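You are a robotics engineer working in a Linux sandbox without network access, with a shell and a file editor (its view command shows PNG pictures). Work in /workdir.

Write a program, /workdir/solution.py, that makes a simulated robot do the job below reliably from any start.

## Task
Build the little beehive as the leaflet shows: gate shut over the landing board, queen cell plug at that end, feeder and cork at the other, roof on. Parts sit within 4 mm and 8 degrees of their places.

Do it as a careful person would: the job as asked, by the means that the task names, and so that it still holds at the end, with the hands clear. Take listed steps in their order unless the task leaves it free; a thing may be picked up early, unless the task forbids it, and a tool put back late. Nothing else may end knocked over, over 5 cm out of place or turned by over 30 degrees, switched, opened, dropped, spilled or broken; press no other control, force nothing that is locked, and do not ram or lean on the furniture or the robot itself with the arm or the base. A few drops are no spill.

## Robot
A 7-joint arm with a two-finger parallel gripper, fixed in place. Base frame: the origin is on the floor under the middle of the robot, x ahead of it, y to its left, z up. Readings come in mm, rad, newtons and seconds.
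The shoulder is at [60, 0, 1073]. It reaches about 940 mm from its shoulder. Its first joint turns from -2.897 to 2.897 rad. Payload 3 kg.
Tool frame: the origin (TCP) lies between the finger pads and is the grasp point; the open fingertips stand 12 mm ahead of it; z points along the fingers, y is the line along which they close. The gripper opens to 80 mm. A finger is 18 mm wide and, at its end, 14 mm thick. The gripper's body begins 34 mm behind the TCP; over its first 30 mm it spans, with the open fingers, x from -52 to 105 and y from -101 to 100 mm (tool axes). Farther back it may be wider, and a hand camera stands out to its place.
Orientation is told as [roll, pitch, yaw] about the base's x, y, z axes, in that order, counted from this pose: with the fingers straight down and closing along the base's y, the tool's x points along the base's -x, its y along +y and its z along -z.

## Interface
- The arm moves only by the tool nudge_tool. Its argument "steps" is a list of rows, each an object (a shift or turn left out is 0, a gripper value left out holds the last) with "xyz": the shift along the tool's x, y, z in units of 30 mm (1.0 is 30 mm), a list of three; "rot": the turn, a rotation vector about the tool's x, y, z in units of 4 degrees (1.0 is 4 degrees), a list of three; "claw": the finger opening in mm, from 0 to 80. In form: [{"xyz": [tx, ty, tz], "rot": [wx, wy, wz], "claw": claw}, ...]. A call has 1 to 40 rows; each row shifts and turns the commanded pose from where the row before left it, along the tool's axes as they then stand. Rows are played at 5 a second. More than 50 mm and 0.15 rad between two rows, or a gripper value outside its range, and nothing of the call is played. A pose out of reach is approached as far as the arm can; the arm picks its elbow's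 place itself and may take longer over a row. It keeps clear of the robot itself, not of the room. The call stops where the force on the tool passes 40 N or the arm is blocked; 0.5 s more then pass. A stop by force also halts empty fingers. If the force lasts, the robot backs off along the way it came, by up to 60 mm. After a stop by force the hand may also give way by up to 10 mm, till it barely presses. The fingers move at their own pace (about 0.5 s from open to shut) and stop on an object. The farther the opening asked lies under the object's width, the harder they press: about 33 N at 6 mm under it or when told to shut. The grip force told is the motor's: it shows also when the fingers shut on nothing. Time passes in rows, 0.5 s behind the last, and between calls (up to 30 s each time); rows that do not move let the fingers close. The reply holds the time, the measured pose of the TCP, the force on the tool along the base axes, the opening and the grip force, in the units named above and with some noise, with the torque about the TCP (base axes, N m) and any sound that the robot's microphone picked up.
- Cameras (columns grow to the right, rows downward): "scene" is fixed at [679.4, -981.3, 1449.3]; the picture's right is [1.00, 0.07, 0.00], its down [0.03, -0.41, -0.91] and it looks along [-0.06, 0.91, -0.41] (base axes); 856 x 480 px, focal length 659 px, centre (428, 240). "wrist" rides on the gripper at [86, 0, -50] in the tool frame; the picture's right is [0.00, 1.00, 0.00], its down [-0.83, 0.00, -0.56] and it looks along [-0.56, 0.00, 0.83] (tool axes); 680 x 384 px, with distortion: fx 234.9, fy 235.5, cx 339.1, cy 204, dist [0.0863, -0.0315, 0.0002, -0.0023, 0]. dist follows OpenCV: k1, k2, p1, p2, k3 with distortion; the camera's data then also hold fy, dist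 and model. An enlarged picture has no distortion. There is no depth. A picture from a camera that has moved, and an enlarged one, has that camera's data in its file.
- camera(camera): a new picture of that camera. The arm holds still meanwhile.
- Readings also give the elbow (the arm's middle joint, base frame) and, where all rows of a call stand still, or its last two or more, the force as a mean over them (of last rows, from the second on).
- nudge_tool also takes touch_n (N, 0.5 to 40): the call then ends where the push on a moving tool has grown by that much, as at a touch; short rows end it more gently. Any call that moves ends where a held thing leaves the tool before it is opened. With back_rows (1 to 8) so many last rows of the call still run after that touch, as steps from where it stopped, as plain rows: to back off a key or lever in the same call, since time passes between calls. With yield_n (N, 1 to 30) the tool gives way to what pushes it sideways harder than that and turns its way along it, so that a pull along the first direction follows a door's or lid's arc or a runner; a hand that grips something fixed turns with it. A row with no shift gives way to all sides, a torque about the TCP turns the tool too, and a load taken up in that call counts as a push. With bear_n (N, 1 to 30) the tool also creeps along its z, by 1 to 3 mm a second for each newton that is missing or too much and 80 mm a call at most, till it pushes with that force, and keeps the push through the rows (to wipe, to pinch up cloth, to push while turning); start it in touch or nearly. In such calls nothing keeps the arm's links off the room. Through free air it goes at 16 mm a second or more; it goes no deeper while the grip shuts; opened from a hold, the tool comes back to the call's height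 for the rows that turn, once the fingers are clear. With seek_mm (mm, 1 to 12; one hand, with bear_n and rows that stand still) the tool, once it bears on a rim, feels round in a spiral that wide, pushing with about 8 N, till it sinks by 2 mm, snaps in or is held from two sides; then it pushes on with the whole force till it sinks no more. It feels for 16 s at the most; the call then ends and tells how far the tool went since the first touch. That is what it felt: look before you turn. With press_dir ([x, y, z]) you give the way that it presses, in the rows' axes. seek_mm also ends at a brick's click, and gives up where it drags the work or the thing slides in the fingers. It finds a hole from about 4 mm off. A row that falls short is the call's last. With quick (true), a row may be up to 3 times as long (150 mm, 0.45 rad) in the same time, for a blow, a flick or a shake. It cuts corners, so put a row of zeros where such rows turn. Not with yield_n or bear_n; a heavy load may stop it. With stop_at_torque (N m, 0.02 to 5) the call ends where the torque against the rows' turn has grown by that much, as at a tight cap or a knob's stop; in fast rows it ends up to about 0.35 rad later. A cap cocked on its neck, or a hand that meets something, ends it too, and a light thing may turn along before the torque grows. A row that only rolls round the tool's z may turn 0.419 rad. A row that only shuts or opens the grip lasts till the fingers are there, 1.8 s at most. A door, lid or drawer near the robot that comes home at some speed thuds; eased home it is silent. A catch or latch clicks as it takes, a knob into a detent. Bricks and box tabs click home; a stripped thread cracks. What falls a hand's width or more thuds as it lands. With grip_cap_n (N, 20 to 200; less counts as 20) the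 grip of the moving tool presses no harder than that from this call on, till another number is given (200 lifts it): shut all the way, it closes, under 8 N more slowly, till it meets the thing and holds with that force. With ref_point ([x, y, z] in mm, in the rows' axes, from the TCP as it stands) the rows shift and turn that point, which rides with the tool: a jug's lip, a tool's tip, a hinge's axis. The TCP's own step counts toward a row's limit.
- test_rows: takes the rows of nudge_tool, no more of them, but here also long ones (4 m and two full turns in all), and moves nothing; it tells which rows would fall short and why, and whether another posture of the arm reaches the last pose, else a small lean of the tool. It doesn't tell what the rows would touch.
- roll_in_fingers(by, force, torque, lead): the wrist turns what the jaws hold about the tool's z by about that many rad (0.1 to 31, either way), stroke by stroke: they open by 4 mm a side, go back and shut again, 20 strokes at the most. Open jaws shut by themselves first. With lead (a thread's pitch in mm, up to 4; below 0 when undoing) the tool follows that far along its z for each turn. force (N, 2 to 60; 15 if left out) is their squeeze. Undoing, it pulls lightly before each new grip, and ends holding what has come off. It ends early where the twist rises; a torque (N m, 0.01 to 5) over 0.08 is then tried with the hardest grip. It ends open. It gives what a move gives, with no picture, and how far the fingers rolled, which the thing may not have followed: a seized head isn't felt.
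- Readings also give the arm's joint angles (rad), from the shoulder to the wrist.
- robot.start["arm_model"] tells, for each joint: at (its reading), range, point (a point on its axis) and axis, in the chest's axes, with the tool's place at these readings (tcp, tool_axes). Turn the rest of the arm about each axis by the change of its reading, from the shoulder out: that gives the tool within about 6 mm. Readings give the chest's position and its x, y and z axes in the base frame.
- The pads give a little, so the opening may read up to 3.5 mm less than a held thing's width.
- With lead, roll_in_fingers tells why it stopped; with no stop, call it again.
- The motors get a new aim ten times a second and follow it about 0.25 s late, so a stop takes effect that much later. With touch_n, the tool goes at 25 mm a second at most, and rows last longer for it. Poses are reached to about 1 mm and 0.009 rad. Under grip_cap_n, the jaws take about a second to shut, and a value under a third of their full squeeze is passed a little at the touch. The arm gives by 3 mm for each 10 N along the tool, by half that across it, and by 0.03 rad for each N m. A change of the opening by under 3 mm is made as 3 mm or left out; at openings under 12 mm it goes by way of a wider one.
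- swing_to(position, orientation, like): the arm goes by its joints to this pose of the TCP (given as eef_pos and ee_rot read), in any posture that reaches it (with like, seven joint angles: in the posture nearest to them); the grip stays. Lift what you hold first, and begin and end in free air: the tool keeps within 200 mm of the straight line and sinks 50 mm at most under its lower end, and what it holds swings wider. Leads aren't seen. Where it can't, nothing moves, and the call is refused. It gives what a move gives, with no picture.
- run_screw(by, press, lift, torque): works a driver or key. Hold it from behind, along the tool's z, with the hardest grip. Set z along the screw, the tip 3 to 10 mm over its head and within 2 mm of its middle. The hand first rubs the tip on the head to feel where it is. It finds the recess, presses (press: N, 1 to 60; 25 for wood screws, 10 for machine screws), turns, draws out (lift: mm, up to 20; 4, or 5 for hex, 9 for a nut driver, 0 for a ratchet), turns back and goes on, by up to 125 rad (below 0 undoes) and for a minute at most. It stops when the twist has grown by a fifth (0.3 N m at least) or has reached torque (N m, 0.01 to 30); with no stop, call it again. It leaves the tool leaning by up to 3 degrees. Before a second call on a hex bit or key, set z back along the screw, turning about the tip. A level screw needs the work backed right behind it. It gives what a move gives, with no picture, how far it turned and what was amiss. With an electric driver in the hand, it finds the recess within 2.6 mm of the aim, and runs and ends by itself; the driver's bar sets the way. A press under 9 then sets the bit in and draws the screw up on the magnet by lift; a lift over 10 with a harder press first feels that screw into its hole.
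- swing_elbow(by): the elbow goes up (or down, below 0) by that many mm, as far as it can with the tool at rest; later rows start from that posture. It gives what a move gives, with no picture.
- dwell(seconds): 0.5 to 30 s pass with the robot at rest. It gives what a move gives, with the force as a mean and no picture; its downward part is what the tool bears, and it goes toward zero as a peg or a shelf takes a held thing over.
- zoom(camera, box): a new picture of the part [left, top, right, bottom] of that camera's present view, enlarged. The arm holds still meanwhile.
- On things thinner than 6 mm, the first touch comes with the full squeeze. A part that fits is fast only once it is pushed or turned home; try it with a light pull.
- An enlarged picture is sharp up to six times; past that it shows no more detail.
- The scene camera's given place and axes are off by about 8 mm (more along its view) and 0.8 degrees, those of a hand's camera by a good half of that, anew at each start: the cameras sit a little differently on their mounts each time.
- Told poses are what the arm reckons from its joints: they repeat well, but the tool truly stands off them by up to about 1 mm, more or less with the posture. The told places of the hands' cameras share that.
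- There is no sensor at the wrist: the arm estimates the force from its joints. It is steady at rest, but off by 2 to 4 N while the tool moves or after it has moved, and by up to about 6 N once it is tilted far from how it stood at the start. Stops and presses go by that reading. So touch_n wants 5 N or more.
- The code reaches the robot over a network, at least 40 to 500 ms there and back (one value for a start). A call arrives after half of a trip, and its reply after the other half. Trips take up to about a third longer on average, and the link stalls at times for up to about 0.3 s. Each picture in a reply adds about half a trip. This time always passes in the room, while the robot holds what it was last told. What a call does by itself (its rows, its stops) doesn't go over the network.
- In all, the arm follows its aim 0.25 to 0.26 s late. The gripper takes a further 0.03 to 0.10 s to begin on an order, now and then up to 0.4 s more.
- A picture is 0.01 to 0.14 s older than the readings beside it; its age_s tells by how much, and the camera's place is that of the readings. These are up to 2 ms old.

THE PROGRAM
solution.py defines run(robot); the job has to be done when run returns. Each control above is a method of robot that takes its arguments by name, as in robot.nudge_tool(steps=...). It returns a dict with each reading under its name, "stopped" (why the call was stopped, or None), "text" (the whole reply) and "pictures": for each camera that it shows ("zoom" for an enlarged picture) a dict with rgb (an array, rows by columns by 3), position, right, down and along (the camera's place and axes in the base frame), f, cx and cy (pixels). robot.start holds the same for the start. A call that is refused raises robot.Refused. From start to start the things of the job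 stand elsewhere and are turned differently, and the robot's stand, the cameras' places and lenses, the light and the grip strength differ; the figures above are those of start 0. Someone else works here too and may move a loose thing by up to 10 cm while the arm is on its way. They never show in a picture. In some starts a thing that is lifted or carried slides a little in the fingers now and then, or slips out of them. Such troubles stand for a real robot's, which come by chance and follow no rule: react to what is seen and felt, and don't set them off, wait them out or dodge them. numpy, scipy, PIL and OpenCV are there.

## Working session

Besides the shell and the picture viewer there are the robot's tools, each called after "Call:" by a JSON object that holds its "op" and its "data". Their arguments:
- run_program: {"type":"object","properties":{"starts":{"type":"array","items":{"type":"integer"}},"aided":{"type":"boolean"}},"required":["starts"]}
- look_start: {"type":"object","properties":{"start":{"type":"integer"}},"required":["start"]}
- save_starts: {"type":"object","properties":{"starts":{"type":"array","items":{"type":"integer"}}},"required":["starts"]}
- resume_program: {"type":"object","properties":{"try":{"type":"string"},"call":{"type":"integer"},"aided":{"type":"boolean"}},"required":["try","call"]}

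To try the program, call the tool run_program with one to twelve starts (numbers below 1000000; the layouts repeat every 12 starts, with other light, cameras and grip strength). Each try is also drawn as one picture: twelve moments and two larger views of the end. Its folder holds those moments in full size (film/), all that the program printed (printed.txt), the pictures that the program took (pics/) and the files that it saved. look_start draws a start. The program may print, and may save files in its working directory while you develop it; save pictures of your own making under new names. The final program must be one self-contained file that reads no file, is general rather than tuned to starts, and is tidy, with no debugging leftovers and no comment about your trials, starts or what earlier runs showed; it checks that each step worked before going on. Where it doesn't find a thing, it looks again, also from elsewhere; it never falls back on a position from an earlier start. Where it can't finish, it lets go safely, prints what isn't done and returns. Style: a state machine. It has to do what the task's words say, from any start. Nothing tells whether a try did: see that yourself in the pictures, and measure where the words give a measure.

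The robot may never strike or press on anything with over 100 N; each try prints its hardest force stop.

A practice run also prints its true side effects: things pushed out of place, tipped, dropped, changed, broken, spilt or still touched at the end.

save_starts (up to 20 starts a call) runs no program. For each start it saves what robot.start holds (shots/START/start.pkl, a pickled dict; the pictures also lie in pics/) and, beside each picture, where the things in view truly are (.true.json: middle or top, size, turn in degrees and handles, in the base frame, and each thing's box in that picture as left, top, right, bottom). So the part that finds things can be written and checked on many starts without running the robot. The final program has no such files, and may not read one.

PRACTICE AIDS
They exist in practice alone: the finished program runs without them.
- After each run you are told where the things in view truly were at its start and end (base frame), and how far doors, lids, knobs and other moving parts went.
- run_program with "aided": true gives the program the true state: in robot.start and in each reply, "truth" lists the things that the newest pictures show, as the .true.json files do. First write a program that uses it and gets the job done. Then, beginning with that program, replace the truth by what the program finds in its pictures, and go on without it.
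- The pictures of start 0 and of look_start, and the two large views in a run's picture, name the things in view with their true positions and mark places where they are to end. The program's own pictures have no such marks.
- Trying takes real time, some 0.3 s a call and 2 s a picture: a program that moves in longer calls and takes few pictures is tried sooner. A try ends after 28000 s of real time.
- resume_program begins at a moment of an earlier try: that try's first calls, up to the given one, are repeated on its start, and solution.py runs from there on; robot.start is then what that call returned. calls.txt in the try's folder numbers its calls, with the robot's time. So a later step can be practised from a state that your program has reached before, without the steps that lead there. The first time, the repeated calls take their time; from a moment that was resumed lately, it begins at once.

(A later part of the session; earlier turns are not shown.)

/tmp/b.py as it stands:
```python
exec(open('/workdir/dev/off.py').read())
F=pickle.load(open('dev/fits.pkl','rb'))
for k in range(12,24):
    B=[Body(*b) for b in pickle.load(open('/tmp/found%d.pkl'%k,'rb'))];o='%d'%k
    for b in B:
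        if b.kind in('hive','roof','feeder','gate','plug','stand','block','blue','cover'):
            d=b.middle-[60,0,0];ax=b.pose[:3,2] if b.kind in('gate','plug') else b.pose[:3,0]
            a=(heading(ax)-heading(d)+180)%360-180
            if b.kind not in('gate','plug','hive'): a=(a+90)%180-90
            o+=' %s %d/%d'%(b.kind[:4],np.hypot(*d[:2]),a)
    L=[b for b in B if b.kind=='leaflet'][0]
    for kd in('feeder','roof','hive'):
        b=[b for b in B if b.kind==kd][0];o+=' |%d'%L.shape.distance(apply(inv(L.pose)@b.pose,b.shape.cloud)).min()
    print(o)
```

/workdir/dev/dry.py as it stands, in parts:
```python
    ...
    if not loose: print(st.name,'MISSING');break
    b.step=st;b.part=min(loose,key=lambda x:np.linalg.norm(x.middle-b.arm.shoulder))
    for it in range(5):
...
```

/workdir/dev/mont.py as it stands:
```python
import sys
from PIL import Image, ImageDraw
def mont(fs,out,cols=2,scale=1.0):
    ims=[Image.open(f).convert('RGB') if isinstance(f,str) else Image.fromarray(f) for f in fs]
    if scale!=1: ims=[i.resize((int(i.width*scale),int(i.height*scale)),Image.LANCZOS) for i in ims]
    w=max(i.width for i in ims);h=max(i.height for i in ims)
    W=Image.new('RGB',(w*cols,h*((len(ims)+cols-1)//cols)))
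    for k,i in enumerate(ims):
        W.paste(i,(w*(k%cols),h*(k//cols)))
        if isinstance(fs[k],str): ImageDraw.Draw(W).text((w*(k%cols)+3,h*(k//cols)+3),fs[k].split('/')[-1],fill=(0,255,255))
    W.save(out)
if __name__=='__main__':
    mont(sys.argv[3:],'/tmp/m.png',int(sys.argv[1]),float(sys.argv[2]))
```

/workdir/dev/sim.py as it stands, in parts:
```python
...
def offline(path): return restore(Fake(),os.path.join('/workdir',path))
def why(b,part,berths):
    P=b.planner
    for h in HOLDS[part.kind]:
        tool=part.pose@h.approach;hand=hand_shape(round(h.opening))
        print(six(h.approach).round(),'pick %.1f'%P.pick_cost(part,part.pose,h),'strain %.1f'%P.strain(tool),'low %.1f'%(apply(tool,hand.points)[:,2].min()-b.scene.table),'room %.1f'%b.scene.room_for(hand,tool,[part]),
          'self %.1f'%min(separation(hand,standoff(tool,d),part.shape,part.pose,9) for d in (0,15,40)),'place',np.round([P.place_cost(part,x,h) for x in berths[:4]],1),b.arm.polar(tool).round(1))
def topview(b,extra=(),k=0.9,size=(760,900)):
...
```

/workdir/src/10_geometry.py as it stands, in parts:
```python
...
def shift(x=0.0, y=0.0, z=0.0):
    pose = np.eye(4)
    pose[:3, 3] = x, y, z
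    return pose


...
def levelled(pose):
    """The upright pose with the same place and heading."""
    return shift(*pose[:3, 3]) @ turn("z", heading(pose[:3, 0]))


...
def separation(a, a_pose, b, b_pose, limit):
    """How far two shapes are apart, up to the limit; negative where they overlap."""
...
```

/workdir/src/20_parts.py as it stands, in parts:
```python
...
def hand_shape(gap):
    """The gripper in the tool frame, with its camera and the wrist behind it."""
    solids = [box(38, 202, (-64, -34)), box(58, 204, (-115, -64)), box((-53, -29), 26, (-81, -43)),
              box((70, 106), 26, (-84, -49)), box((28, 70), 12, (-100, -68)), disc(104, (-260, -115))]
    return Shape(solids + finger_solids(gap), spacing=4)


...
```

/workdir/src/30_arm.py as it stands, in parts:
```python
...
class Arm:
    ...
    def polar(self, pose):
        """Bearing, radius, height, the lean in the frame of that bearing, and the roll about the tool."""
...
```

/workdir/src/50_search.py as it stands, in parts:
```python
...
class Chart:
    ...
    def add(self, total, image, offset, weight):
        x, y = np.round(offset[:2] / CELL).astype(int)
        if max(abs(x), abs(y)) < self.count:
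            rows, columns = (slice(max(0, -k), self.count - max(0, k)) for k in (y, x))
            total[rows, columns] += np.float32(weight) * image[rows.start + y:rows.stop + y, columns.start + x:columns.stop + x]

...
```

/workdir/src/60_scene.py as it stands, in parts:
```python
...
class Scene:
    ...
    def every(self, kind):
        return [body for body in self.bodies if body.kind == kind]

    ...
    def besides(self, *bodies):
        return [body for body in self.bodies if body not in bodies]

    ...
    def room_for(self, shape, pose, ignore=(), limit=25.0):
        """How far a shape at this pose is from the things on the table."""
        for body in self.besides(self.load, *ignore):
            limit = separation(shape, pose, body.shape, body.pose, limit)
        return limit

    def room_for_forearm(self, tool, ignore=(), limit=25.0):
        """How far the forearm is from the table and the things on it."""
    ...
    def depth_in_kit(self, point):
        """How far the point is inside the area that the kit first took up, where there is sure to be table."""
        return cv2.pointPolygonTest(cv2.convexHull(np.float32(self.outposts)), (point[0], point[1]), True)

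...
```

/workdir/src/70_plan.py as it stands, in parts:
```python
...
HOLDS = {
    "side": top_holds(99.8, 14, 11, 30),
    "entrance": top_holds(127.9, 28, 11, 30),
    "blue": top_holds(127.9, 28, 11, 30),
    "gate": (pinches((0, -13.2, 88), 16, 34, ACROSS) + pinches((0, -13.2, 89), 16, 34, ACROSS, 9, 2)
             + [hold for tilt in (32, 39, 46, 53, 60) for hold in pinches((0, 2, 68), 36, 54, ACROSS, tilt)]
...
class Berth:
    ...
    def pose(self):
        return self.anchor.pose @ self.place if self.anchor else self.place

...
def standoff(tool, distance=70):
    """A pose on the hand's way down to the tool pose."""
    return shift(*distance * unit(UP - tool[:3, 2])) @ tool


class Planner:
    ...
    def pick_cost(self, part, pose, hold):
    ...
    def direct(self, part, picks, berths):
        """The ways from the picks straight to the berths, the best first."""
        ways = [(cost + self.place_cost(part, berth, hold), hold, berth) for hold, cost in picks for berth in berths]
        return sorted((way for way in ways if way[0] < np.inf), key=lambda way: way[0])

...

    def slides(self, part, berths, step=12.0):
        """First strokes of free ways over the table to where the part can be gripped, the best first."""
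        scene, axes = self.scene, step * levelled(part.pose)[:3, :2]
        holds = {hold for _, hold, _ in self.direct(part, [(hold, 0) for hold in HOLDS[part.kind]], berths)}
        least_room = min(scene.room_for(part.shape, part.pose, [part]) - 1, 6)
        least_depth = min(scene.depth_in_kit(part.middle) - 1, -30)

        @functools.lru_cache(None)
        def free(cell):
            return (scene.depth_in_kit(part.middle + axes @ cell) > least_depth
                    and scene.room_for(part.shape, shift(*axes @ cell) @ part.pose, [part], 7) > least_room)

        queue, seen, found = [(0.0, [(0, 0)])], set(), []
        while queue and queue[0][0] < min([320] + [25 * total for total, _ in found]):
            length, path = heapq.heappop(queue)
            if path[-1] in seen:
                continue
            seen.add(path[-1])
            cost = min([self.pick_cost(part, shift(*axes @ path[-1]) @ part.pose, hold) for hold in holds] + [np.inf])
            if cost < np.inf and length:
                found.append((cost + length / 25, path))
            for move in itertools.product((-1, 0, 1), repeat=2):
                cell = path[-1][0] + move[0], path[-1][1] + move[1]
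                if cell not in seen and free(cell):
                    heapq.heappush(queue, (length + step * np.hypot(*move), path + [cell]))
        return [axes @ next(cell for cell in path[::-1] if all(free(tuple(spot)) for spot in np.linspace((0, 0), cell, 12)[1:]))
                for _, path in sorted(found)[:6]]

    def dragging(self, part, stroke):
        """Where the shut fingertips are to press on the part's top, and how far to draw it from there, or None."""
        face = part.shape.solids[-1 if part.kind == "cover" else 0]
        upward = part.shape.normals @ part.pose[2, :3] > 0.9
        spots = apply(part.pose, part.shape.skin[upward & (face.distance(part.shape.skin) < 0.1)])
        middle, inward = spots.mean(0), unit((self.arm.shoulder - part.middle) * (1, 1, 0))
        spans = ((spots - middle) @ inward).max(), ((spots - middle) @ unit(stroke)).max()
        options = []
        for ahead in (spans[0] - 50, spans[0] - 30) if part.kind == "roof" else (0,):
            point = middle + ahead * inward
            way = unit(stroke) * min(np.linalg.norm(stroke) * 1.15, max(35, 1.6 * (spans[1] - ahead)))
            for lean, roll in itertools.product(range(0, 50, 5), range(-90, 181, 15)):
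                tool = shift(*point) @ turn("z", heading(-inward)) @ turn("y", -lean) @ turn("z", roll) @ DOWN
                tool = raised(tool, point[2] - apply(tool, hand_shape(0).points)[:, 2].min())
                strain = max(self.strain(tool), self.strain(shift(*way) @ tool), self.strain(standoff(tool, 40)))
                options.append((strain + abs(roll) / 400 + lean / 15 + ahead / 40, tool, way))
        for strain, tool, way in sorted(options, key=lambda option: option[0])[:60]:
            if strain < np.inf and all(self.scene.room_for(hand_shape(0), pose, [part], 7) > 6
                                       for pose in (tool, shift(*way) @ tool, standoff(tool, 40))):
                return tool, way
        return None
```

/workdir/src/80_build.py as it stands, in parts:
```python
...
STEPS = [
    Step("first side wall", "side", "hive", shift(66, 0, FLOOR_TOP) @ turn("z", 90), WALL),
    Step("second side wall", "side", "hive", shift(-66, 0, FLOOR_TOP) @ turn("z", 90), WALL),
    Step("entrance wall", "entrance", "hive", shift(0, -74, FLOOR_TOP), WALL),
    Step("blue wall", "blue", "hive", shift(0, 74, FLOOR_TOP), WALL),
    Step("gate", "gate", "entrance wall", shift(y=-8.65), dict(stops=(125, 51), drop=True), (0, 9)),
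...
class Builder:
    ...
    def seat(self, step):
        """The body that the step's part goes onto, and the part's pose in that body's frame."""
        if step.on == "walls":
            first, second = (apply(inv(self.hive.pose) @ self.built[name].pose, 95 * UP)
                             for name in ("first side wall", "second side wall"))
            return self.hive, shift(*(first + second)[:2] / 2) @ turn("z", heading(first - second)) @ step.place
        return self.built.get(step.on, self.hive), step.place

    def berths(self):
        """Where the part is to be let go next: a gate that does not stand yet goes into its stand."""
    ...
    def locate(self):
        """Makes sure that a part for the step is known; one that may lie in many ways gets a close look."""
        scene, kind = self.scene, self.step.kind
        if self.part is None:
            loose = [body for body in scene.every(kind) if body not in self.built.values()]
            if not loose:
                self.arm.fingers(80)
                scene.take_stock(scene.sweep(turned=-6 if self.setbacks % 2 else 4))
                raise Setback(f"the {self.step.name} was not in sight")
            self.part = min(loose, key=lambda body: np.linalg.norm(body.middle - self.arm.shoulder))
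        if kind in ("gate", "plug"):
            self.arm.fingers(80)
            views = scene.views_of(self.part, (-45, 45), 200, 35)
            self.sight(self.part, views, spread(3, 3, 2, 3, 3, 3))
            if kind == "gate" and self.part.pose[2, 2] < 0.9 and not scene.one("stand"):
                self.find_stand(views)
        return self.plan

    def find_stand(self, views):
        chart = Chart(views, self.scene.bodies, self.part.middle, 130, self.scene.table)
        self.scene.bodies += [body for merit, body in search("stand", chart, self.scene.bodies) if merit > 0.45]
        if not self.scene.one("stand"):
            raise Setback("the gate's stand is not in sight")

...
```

```bash
cd /workdir; cat > /tmp/a.py <<'E'
exec(open('/workdir/dev/sim.py').read())
b=offline('runs/017_start27/ck218.pkl')
for st in STEPS[5:10]:
    b.step=st;b.part=min([x for x in b.scene.every(st.kind) if x not in b.built.values()],key=lambda x:np.linalg.norm(x.middle-b.arm.shoulder))
    a,p=b.seat(st);b.part.pose=a.pose@p;b.built[st.name]=b.part;print(st.name,b.part.middle)
b.step=STEPS[10];b.part=part=[x for x in b.scene.every('cover') if x not in b.built.values()][0]
print(part.middle)
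S=b.planner.slides(part,b.berths());print(S)
part.pose=shift(-48,-69,0)@part.pose
why(b,part,b.berths())
E
python3 /tmp/a.py | head -22
```

```text
first frame [573.61 284.6  819.92]
second frame [594.3  306.33 819.83]
third frame [614.98 328.05 819.74]
feeder [635.66 349.78 819.64]
first cover [584.12 295.63 863.88]
[780.75 257.45 747.92]
[array([ 6.61, 59.64,  0.  ]), array([-9.82, 42.14,  0.  ]), array([-18.57,  50.35,   0.  ])]
[  0.   0.  17.   0. 180.   0.] pick inf strain inf low 5.0 room -1.1 self 7.9 place [3.5 3.1] [ 15.6 698.6 757.   -0.    0.  211.2]
[   0.    0.   17. -180.    0.    0.] pick inf strain 0.2 low 5.0 room -1.1 self 7.9 place [3.1 3.5] [ 15.6 698.6 757.   -0.    0.   31.2]
[-25.   0.  17.   0. 180.   0.] pick inf strain inf low 5.0 room -1.1 self 7.9 place [3.5 3.1] [ 16.7 720.1 757.   -0.    0.  210.1]
[ -25.    0.   17. -180.    0.    0.] pick inf strain 0.3 low 5.0 room -1.1 self 7.9 place [3.1 3.5] [ 16.7 720.1 757.   -0.    0.   30.1]
[ 25.   0.  17.   0. 180.   0.] pick inf strain inf low 5.0 room -1.1 self 7.9 place [3.5 3.1] [ 14.5 677.3 757.   -0.    0.  212.3]
[  25.    0.   17. -180.    0.    0.] pick inf strain 0.2 low 5.0 room -1.1 self 7.9 place [3.1 3.5] [ 14.5 677.3 757.   -0.    0.   32.3]
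[-45.   0.  17.   0. 180.   0.] pick inf strain inf low 5.0 room -4.2 self 7.9 place [inf inf] [ 17.4 737.5 757.   -0.    0.  209.4]
[ -45.    0.   17. -180.    0.    0.] pick inf strain 0.3 low 5.0 room -4.2 self 7.9 place [inf inf] [ 17.4 737.5 757.   -0.    0.   29.4]
[ 45.   0.  17.   0. 180.   0.] pick inf strain inf low 5.0 room -1.3 self 7.9 place [inf inf] [ 13.6 660.5 757.   -0.    0.  213.2]
[  45.    0.   17. -180.    0.    0.] pick inf strain 0.2 low 5.0 room -1.3 self 7.9 place [inf inf] [ 13.6 660.5 757.   -0.    0.   33.2]
[  0.   0.  19.   0. 165.   0.] pick inf strain inf low 5.0 room -1.1 self 7.9 place [3.7 3.4] [ 15.6 698.6 758.9  -0.1   0.2 211.2]
[   0.    0.   19. -178.    0.  -23.] pick inf strain 0.4 low 5.0 room -1.1 self 7.9 place [3.3 3.7] [ 15.6 698.6 758.9  -0.1   0.2  31.2]
[-25.   0.  19.   0. 165.   0.] pick inf strain inf low 5.0 room -1.7 self 7.9 place [3.7 3.4] [ 16.7 720.1 758.9  -0.1   0.2 210.1]
[ -25.    0.   19. -178.    0.  -23.] pick inf strain 0.6 low 5.0 room -1.6 self 7.9 place [3.3 3.7] [ 16.7 720.1 758.9  -0.1   0.2  30.1]
[ 25.   0.  19.   0. 165.   0.] pick inf strain inf low 5.0 room -1.1 self 7.9 place [3.7 3.3] [ 14.5 677.3 758.9  -0.1   0.2 212.3]
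```

```bash
cd /workdir; python3 - <<'E'
p='src/70_plan.py';s=open(p).read()
s=s.replace('''        least_depth = min(scene.depth_in_kit(part.middle) - 1, -30)

''','''        least_depth = min(scene.depth_in_kit(part.middle) - 1, -30)
        farthest = max(self.arm.polar(shift(*part.middle))[1] + 6, 740)

''')
s=s.replace('''            return (scene.depth_in_kit(part.middle + axes @ cell) > least_depth
''','''            middle = part.middle + axes @ cell
            return (np.hypot(*(middle - self.arm.shoulder)[:2]) < farthest and scene.depth_in_kit(middle) > least_depth
''')
s=s.replace("max(self.arm.polar(shift(*part.middle))[1] + 6, 740)","max(np.hypot(*(part.middle - self.arm.shoulder)[:2]) + 6, 740)")
open(p,'w').write(s)
E
python3 dev/dry.py runs/017_start27/ck218.pkl;  ./mk "dict(setbacks=0,ck='/workdir/runs/017_start27/ck218.pkl')"
```

```text
feeder 0.4s hive hold 6 cost 4.2 3.4 [823.4   0.2  -0.1  60.1] [663.1   0.3   0.1 105.4]
first cover 0.5s hive hold 0 cost 2.9 3.1 [758.4   0.    0.  125. ] [618.   -0.    0.  106.5]
second cover 4.8s drag [ -82. -104.    0.] [-78. -99.   0.] [ 19.6 765.3 767.8   0.   -0.   90. ]
second cover NO DRAG [] [718.73 178.06 747.92]
queen cell plug 3.0s None hold 18 cost 6.3 1.0 [498.3   0.    0.   58.8] [709.9  -0.   -0.   -9.3]
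queen cell plug 0.2s cover hold 13 cost 2.8 4.9 [707.5   0.8  -0.1 -98. ] [595.4   0.2  -0.7  17.2]
cork 0.8s cover hold 10 cost 1.9 3.0 [672.9  -0.    0.   29.1] [658.6  -0.    0.   45.5]
roof 1.8s drag [-94.   6.   0.] [-89.   6.   0.] [ 11.5 804.4 781.1   0.   -0.2   0. ]
roof 0.0s hive hold 3 cost 3.2 1.2 [806.9  -0.2  -0.1 113.4] [630.1  -0.2  -0.1 106.5]
1930 solution.py
```

Call:
{"op": "resume_program", "data": {"try": "017_start27", "call": 218}}

```text
start 27: the program ran to its end; ended at 414 s after 40 calls; force stops 0; side effects: none; picture: runs/018_start27/film.png
truly, at the start (base frame, mm): hive floor middle [593.0, 309.0, 816.0], turned -43.0 degrees; notched side wall middle [421.0, 407.0, 790.0], turned -45.0 degrees; notched side wall middle [470.0, 456.0, 790.0], turned -45.0 degrees; blue end wall middle [520.0, 506.0, 804.0], turned -45.0 degrees; entrance wall middle [357.0, 343.0, 804.0], turned -45.0 degrees; wax frame middle [247.0, 481.0, 782.0], turned -45.0 degrees; wax frame middle [293.0, 527.0, 782.0], turned -45.0 degrees; wax frame middle [339.0, 573.0, 782.0], turned -45.0 degrees; red feeder middle [521.0, 683.0, 782.0], turned -63.0 degrees; entrance gate middle [676.0, 123.0, 745.0], turned 54.0 degrees; cover board middle [780.0, 259.0, 748.0], turned 47.0 degrees; cover board middle [817.0, 43.0, 748.0], turned -52.0 degrees; queen cell plug middle [534.0, 156.0, 750.0], turned 77.0 degrees; cork stopper middle [732.0, -32.0, 773.0], turned -45.0 degrees; hive roof middle [917.0, 177.0, 766.0], turned -54.0 degrees
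truly, at the end (base frame, mm): hive floor middle [590.0, 304.0, 816.0], turned -43.0 degrees; notched side wall middle [649.0, 270.0, 814.0], turned -133.0 degrees; notched side wall middle [553.0, 360.0, 814.0], turned -133.0 degrees; blue end wall middle [651.0, 369.0, 828.0], turned 137.0 degrees; entrance wall middle [547.0, 257.0, 828.0], turned -43.0 degrees; wax frame middle [571.0, 281.0, 820.0], turned -43.0 degrees; wax frame middle [293.0, 527.0, 782.0], turned -45.0 degrees; wax frame middle [339.0, 573.0, 782.0], turned -45.0 degrees; red feeder middle [521.0, 683.0, 782.0], turned -63.0 degrees; entrance gate middle [609.0, 287.0, 774.0], turned -63.0 degrees; cover board middle [780.0, 259.0, 748.0], turned 47.0 degrees; cover board middle [817.0, 43.0, 748.0], turned -52.0 degrees; queen cell plug middle [534.0, 156.0, 750.0], turned 77.0 degrees; cork stopper middle [732.0, -32.0, 773.0], turned -45.0 degrees; hive roof middle [917.0, 177.0, 766.0], turned -54.0 degrees; leaflet middle [817.0, 549.0, 873.0], turned -43.0 degrees
Not done: first frame, second frame, third frame, feeder, first cover, second cover, queen cell plug, cork, roof - there is no grip on the first frame
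```

```bash
cd /workdir; ./lg 018
```

```text
[1 72s] CHECKPOINT 219 5 table 740.0
[2 73s]   route hold [  0.    0.   83.8   0.  180.    0. ] tool polar [ 68.55 514.82 825.23   0.    -0.    66.41] berth hive [ 29.39 601.1  871.78  -0.     0.   107.02]
[2 73s] STATE grasp first frame
[5 76s]   sight frame 1.02 [-0.47 -0.23 -0.94  0.1   0.21  0.02]
[8 79s]   gap 13.3
[12 87s]   line 100 miss 6.31 [ 1.54 -6.   -1.04  0.15 -0.92 -0.3 ] merit 0.85 grip [-0.13 -0.41  1.03 -0.24 -0.93  0.05] anchor 0.67 [ 0.21 -4.7   0.16]
[14 89s]   line 100 miss 1.33 [ 0.98 -1.13 -0.4  -0.01 -0.19  0.2 ] merit 0.87 grip [-0.09 -0.4   0.95 -0.21 -0.92  0.04] anchor 0.66 [ 0.04  0.24 -0.01]
[16 93s]   line 8 miss 1.35 [ 1.31  0.4   0.17  0.01 -0.78  0.29] merit 0.92 grip [-0.3  -0.42  0.64 -0.24 -1.51  0.02] anchor 0.59 [-0.    0.07 -0.05]
[18 95s]   line 8 miss 0.31 [ 0.29  0.11  0.3  -0.13 -0.09 -0.18] merit 0.93 grip [-0.3  -0.42  0.64 -0.23 -1.52  0.02] anchor 0.58 [-0.23 -0.14 -0.03]
[19 97s]   down (0, 0) height 1.6 [ 0.7 -0.8  1.6]
[22 99s] STATE check first frame
[27 104s]   measure hive 0.63 [-0.09 -0.    0.04] [1.   0.53 1.  ] [ 0.33 14.91 10.51] 0.3
[27 104s] STATE shove first frame
[33 110s]   shoved [0.7 0.3 0.3] [ 0.07  0.41 -0.16 -0.1  -0.38  0.  ]
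[35 112s] STATE check first frame
[40 117s]   measure hive 0.64 [-0.17 -0.16  0.04] [0.38 1.13 0.36] [ 1.87  2.69 -0.02] 4.0
[40 117s] STATE shove first frame
[40 117s] SETBACK there is no grip on the first frame
[40 117s] STATE give_up first frame
```

```bash
cd /workdir/runs/018_start27; python3 ../../dev/mont.py 2 0.55 v012_line_frame.jpg v018_line_frame.jpg v040_check0_frame.jpg v040_check1_frame.jpg; ls film
```

```text
00_261s.png
01_278s.png
02_278s.png
03_294s.png
04_312s.png
05_333s.png
06_333s.png
07_352s.png
08_375s.png
09_395s.png
10_395s.png
11_414s.png
```

View /tmp/m.png

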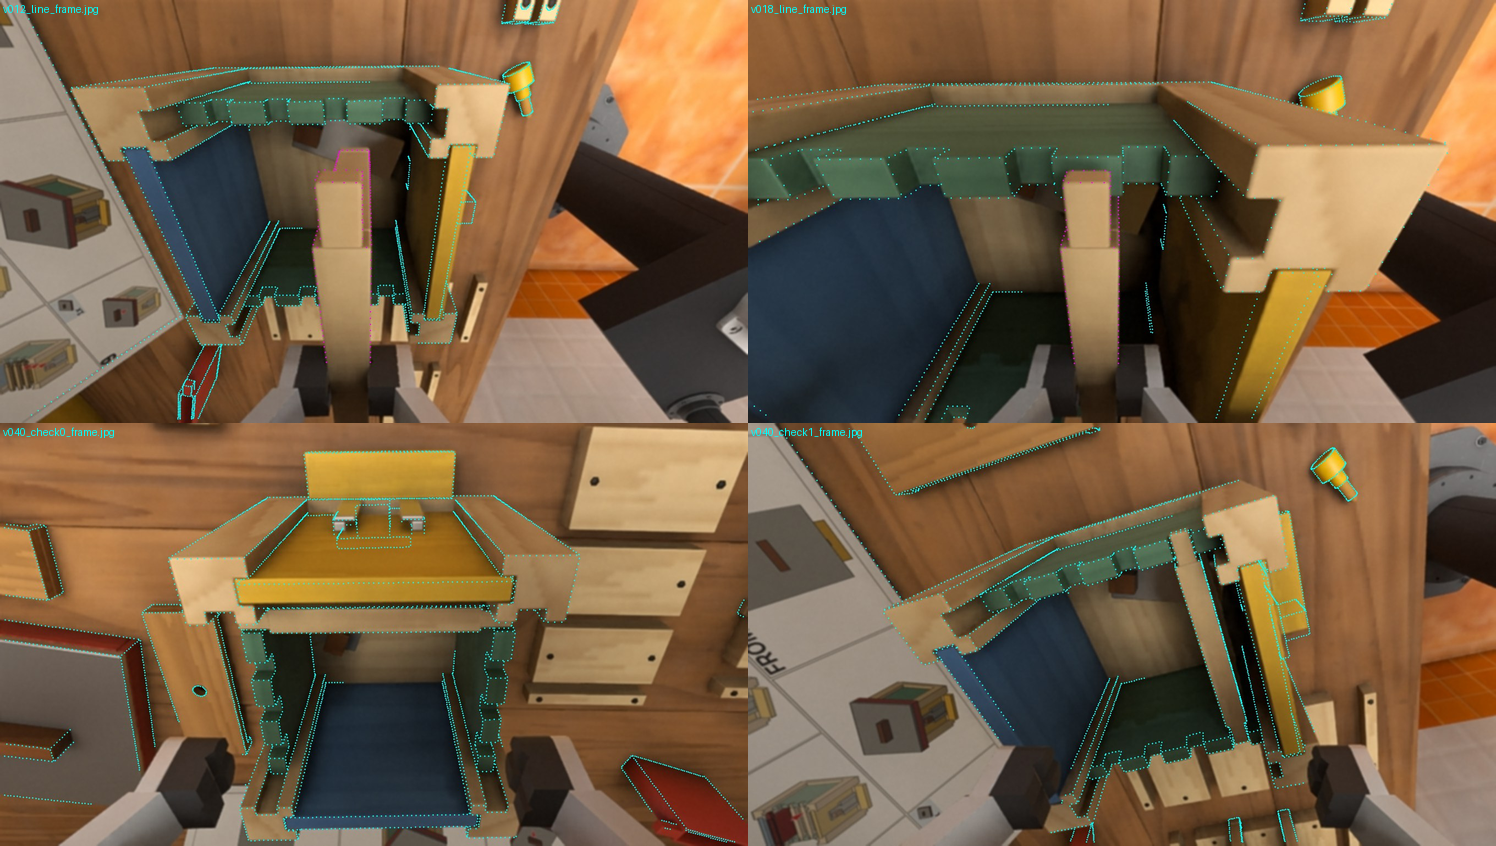

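```bash
cd /workdir; cat > /tmp/a.py <<'E'
exec(open('/workdir/dev/sim.py').read())
b=offline('runs/017_start27/ck218.pkl')
for st in STEPS[5:10]:
    b.step=st;b.part=min([x for x in b.scene.every(st.kind) if x not in b.built.values()],key=lambda x:np.linalg.norm(x.middle-b.arm.shoulder))
    a,p=b.seat(st);b.part.pose=a.pose@p;b.built[st.name]=b.part
b.step=STEPS[10];b.part=part=[x for x in b.scene.every('cover') if x not in b.built.values()][0]
part.pose=shift(-62,-79,0)@part.pose
for dy in range(0,-100,-15):
    P=shift(*levelled(part.pose)[:3,1]*dy)@part.pose
    print(dy,b.scene.room_for(part.shape,P,[part]),[round(b.planner.pick_cost(part,P,h),1) for h in HOLDS['cover'][:6]])
t0=time.time();print(b.planner.slides(part,b.berths()),time.time()-t0)
mont([topview(b)],'/tmp/m.png',1)
E
python3 /tmp/a.py
```

```text
0 10.574984951359625 [inf, inf, inf, inf, inf, inf]
-15 23.570314176997385 [inf, inf, inf, inf, inf, inf]
-30 25.0 [inf, inf, inf, inf, inf, inf]
-45 23.442610640498014 [inf, inf, inf, inf, inf, inf]
-60 8.48315149209338 [inf, inf, inf, inf, inf, inf]
-75 -2.1087146855529184 [inf, inf, inf, inf, inf, inf]
-90 -2.1081224834577874 [inf, inf, inf, inf, inf, inf]
[] 3.8680880069732666
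```

```bash
cd /workdir; cat >> /tmp/a.py <<'E'
for dy in (-15,-30,-45):
    P=shift(*levelled(part.pose)[:3,1]*dy)@part.pose;h=HOLDS['cover'][1];t=P@h.pose
    for d in (0,15,40,70): print(dy,d,[(x.kind,round(float(separation(hand_shape(73),standoff(t,d),x.shape,x.pose,9)),1)) for x in b.scene.besides(part) if separation(hand_shape(73),standoff(t,d),x.shape,x.pose,9)<9],b.scene.room_for_forearm(t,[part]))
mont([topview(b,[(hand_shape(73),t,(255,0,0),''),(part.shape,P,(0,0,255),'')])],'/tmp/m.png',1)
E
python3 /tmp/a.py | tail -12
```

```text
-15 0 [('hive', 7.6), ('side', -10.1), ('frame', -9.8), ('frame', 3.8), ('frame', -9.6), ('cover', -16.1)] 21.071144468381604
-15 15 [('hive', 7.5), ('side', -10.1), ('frame', -9.8), ('frame', 3.8), ('frame', -9.6), ('cover', -19.3)] 21.071144468381604
-15 40 [('hive', 7.5), ('side', -9.1), ('frame', -7.1), ('frame', 3.8), ('frame', -1.6), ('cover', -10.8)] 21.071144468381604
-15 70 [('hive', 7.5), ('side', -2.7), ('frame', -0.7), ('frame', -0.8), ('cover', -10.7)] 21.071144468381604
-30 0 [('hive', 7.5), ('side', -21.9), ('frame', -18.1), ('frame', 1.7), ('frame', -11.6), ('cover', -16.1)] 16.077288292312076
-30 15 [('hive', 7.5), ('side', -24.6), ('frame', -22.6), ('frame', 1.7), ('frame', -11.7), ('cover', -23.9)] 16.077288292312076
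-30 40 [('hive', 7.5), ('side', -11.6), ('frame', -7.8), ('frame', 1.8), ('frame', -3.8), ('cover', -10.8)] 16.077288292312076
-30 70 [('hive', 7.5), ('side', -2.7), ('frame', -0.7), ('frame', -0.8), ('cover', -10.7)] 16.077288292312076
-45 0 [('hive', -1.0), ('side', -21.9), ('frame', -23.2), ('frame', 1.7), ('frame', -13.8), ('cover', -16.1)] 12.744309892558917
-45 15 [('hive', 1.3), ('side', -24.6), ('frame', -25.3), ('frame', 1.7), ('frame', -13.8), ('cover', -23.9)] 12.744309892558917
-45 40 [('hive', 7.5), ('side', -11.6), ('frame', -13.2), ('frame', 1.9), ('frame', -3.8), ('cover', -10.8)] 12.744309892558917
-45 70 [('hive', 7.5), ('side', -2.7), ('frame', -0.7), ('frame', -0.8), ('cover', -10.8)] 12.744309892558917
```

View /tmp/m.png

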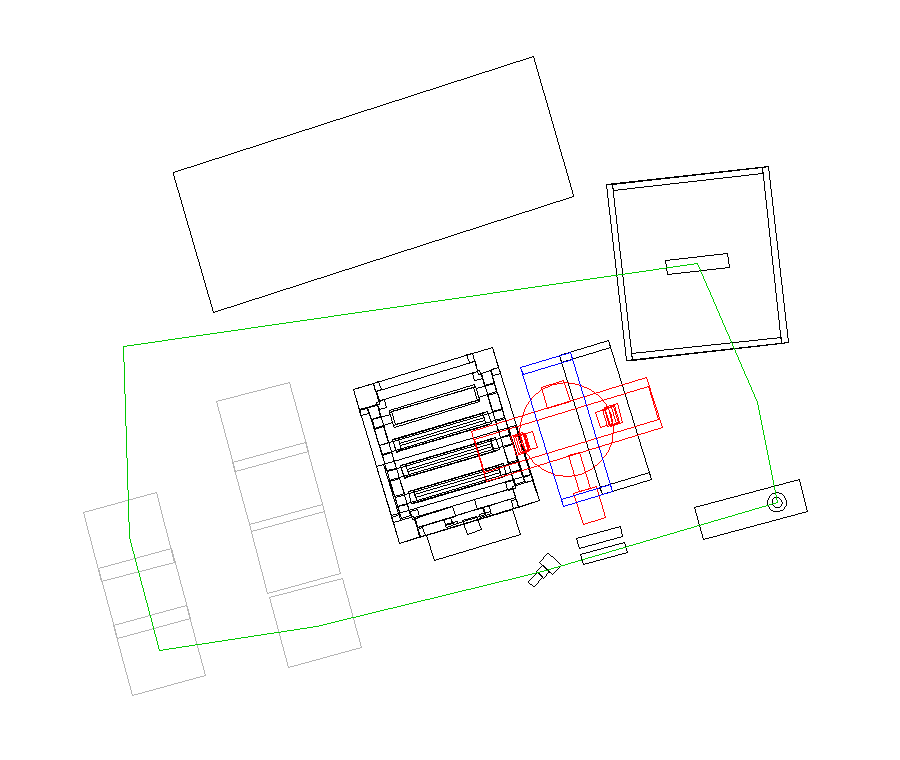

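```bash
cd /workdir; head -7 /tmp/a.py > /tmp/b.py; cat >> /tmp/b.py <<'E'
ax=12*levelled(part.pose)[:3,:2];print(ax)
for i in range(-2,8):
    row=[]
    for j in range(-2,9):
        P=shift(*ax@(-i,j))@part.pose
        row.append('%4.0f/%4.1f'%(b.scene.room_for(part.shape,P,[part],7),min(b.planner.pick_cost(part,P,h) for h in HOLDS['cover'][:6])))
    print(' '.join(row))
P=shift(*ax@(-4,3))@part.pose;t=P@HOLDS['cover'][1].pose
print([(x.kind,round(float(separation(hand_shape(73),t,x.shape,x.pose,9)),1)) for x in b.scene.besides(part) if separation(hand_shape(73),t,x.shape,x.pose,9)<9],b.scene.room_for_forearm(t,[part]))
E
python3 /tmp/b.py
```

```text
[[-8.21  8.75]
 [-8.75 -8.21]
 [ 0.    0.  ]]
   7/ inf    7/ inf    7/ inf    0/ 1.3   -4/ 0.6   -4/ 0.5   -4/ 0.5   -4/ 0.5   -4/ 0.5   -4/ 0.6   -4/ 0.6
   7/ inf    7/ inf    7/ inf    0/ 1.3   -4/ 0.6   -4/ 0.5   -4/ 0.6   -4/ 0.6   -4/ 0.6   -4/ 0.6   -4/ 0.6
   7/ inf    7/ inf    7/ inf    0/ 1.3   -4/ 0.6   -4/ 0.6   -4/ 0.6   -4/ 0.6   -4/ 0.6   -4/ 0.7   -4/ 0.7
   7/ inf    7/ inf    7/ inf    0/ 1.3   -4/ 0.7   -4/ 0.7   -4/ 0.8   -4/ 0.9   -4/ 1.0   -4/ 1.2   -4/ 1.3
   7/ inf    7/ inf    7/ inf    0/ 1.3   -4/ 1.1   -4/ 1.3   -4/ 1.5   -4/ 1.9   -4/ 2.7   -4/ 2.7   -4/ 2.8
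   7/ inf    7/ inf    7/ inf    0/ 3.0   -4/ 2.7   -4/ 2.8   -4/ 2.8   -4/ 2.9   -4/ 3.0   -4/ 3.2   -4/ 3.3
   7/ inf    7/ inf    7/ inf    0/ 3.4   -4/ 3.2   -4/ 3.3   -4/ 3.5   -4/ 3.7   -4/ 4.5   -4/ inf   -4/ inf
   7/ inf    7/ inf    7/ inf    0/ 4.8   -4/ inf   -4/ inf   -4/ inf   -4/ inf   -4/ inf   -4/ inf   -4/ inf
   7/ inf    7/ inf    7/ inf    0/ inf   -4/ inf   -4/ inf   -4/ inf   -4/ inf   -4/ inf   -4/ inf   -4/ inf
   7/ inf    7/ inf    7/ inf    0/ inf   -4/ inf   -4/ inf   -4/ inf   -4/ inf   -4/ inf   -4/ inf   -4/ inf
[('roof', -5.4)] 25.0
```

```bash
cd /workdir; sed -i 's/ax@(-i,j)/ax@(i,j)/; s/ax@(-4,3)/ax@(3,3)/' /tmp/b.py; python3 /tmp/b.py
```

```text
[[-8.21  8.75]
 [-8.75 -8.21]
 [ 0.    0.  ]]
   7/ inf    7/ inf    7/ inf    0/ 1.3   -4/ 1.1   -4/ 1.3   -4/ 1.5   -4/ 1.9   -4/ 2.7   -4/ 2.7   -4/ 2.8
   7/ inf    7/ inf    7/ inf    0/ 1.3   -4/ 0.7   -4/ 0.7   -4/ 0.8   -4/ 0.9   -4/ 1.0   -4/ 1.2   -4/ 1.3
   7/ inf    7/ inf    7/ inf    0/ 1.3   -4/ 0.6   -4/ 0.6   -4/ 0.6   -4/ 0.6   -4/ 0.6   -4/ 0.7   -4/ 0.7
   7/ inf    7/ inf    7/ inf    0/ 1.3   -4/ 0.6   -4/ 0.5   -4/ 0.6   -4/ 0.6   -4/ 0.6   -4/ 0.6   -4/ 0.6
   7/ inf    7/ inf    7/ inf    0/ 1.3   -4/ 0.6   -4/ 0.5   -4/ 0.5   -4/ 0.5   -4/ 0.5   -4/ 0.6   -4/ 0.6
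   2/ inf    3/ inf    3/ inf    3/ 1.3    6/ 0.6    4/ 0.5    2/ 0.5    0/ 0.5   -2/ 0.5   -3/ 0.5   -4/ 0.6
  -6/ inf   -5/ inf   -5/ inf    3/ 1.3    7/ 0.6    1/ 0.5   -4/ 0.5   -4/ 0.5   -4/ 0.5   -4/ 0.5   -4/ 0.5
  -5/ inf   -5/ inf   -5/ inf    3/ 1.3    7/ 0.6    1/ 0.5  -11/ 0.5  -14/ 0.5  -14/ 0.5  -14/ 0.5  -14/ 0.5
  -6/ inf   -6/ inf   -6/ inf    3/ 1.3    7/ 0.6    0/ 0.5  -12/ 0.5  -14/ 0.5  -14/ 0.5  -14/ 0.5  -14/ 0.5
  -6/ inf   -6/ inf   -5/ inf    3/ 1.2    7/ 0.6   -0/ 0.5  -12/ 0.5  -14/ 0.6  -14/ 0.6  -14/ 0.6  -14/ 0.6
[] 25.0
```

```bash
cd /workdir; python3 - <<'E'
p='src/70_plan.py';s=open(p).read()
a=s.index('    def slides(self');b=s.index('    def dragging(self')
s=s[:a]+'''    def slides(self, part, berths, step=10.0):
        """First strokes of free ways over the table to where the part can be gripped, the best first."""
        scene, axes = self.scene, step * levelled(part.pose)[:3, :2]
        holds = {hold for _, hold, _ in self.direct(part, [(hold, 0) for hold in HOLDS[part.kind]], berths)}
        least_depth = min(scene.depth_in_kit(part.middle) - 1, -30)
        farthest = max(np.hypot(*(part.middle - self.arm.shoulder)[:2]) + 6, 740)

        @functools.lru_cache(None)
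        def room(cell):
            middle = part.middle + axes @ cell
            if np.hypot(*(middle - self.arm.shoulder)[:2]) > farthest or scene.depth_in_kit(middle) < least_depth:
                return -np.inf
            return scene.room_for(part.shape, shift(*axes @ cell) @ part.pose, [part], 8)

        def first_stroke(path):
            least = min(map(room, path)) - 1
            return axes @ next(cell for cell in path[::-1] if cell == path[1] or all(
                room(tuple(spot)) > least for spot in np.linspace((0, 0), cell, 12)))

        queue, seen, found = [(0.0, [(0, 0)])], set(), []
        while queue and queue[0][0] < min([450] + [25 * total for total, _ in found]):
            length, path = heapq.heappop(queue)
            if path[-1] in seen:
                continue
            seen.add(path[-1])
            cost = min([self.pick_cost(part, shift(*axes @ path[-1]) @ part.pose, hold) for hold in holds] + [np.inf])
            if cost < np.inf and length:
                found.append((cost + length / 25, path))
            for move in itertools.product((-1, 0, 1), repeat=2):
                cell = path[-1][0] + move[0], path[-1][1] + move[1]
                if cell not in seen and room(cell) > min(room((0, 0)), 0) - 1:
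                    heapq.heappush(queue, (length + step * np.hypot(*move) + 3 * (8 - room(cell)), path + [cell]))
        return [first_stroke(path) for _, path in sorted(found)[:6]]

'''+s[b:]
open(p,'w').write(s)
p='src/80_build.py';s=open(p).read()
s=s.replace('''            self.part = min(loose, key=lambda body: np.linalg.norm(body.middle - self.arm.shoulder))
''','''            self.part = min(loose, key=self.effort)
''')
s=s.replace('''    def find_stand(self''','''    def effort(self, body):
        """Orders loose parts of one kind: those that can be gripped as they lie first, then the nearer."""
        blocked = all(self.planner.pick_cost(body, body.pose, hold) == np.inf for hold in HOLDS[body.kind])
        return blocked, np.linalg.norm(body.middle - self.arm.shoulder)

    def find_stand(self''')
open(p,'w').write(s)
E
sed -i 's/b.part=min(loose,key=lambda x:np.linalg.norm(x.middle-b.arm.shoulder))/b.part=min(loose,key=b.effort)/' dev/dry.py
python3 dev/dry.py runs/017_start27/ck218.pkl;  ./mk "dict(setbacks=0)"
```

```text
feeder 0.3s hive hold 6 cost 4.2 3.4 [823.4   0.2  -0.1  60.1] [663.1   0.3   0.1 105.4]
first cover 0.5s hive hold 0 cost 2.9 3.1 [758.4   0.    0.  125. ] [618.   -0.    0.  106.5]
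second cover 7.7s drag [-33. -65.   0.] [-38. -74.   0.] [ 19.6 765.3 767.8  -0.   -0.  -15. ]
second cover 0.2s hive hold 1 cost 2.7 3.1 [717.8  -0.    0.   30.8] [650.4  -0.    0.  105.7]
queen cell plug 2.5s None hold 18 cost 6.3 1.0 [498.3   0.    0.   58.8] [709.9  -0.   -0.   -9.3]
queen cell plug 0.2s cover hold 13 cost 2.8 4.9 [707.5   0.8  -0.1 -98. ] [595.4   0.2  -0.7  17.2]
cork 0.6s cover hold 10 cost 1.9 3.0 [672.9  -0.    0.   29.1] [658.6  -0.    0.   45.5]
roof 2.3s drag [-92.   7.   0.] [-89.   7.   0.] [ 11.5 804.4 781.1   0.   -0.2   0. ]
roof 0.0s hive hold 3 cost 3.2 1.2 [807.1  -0.2  -0.1 113.3] [630.1  -0.2  -0.1 106.5]
1939 solution.py
```

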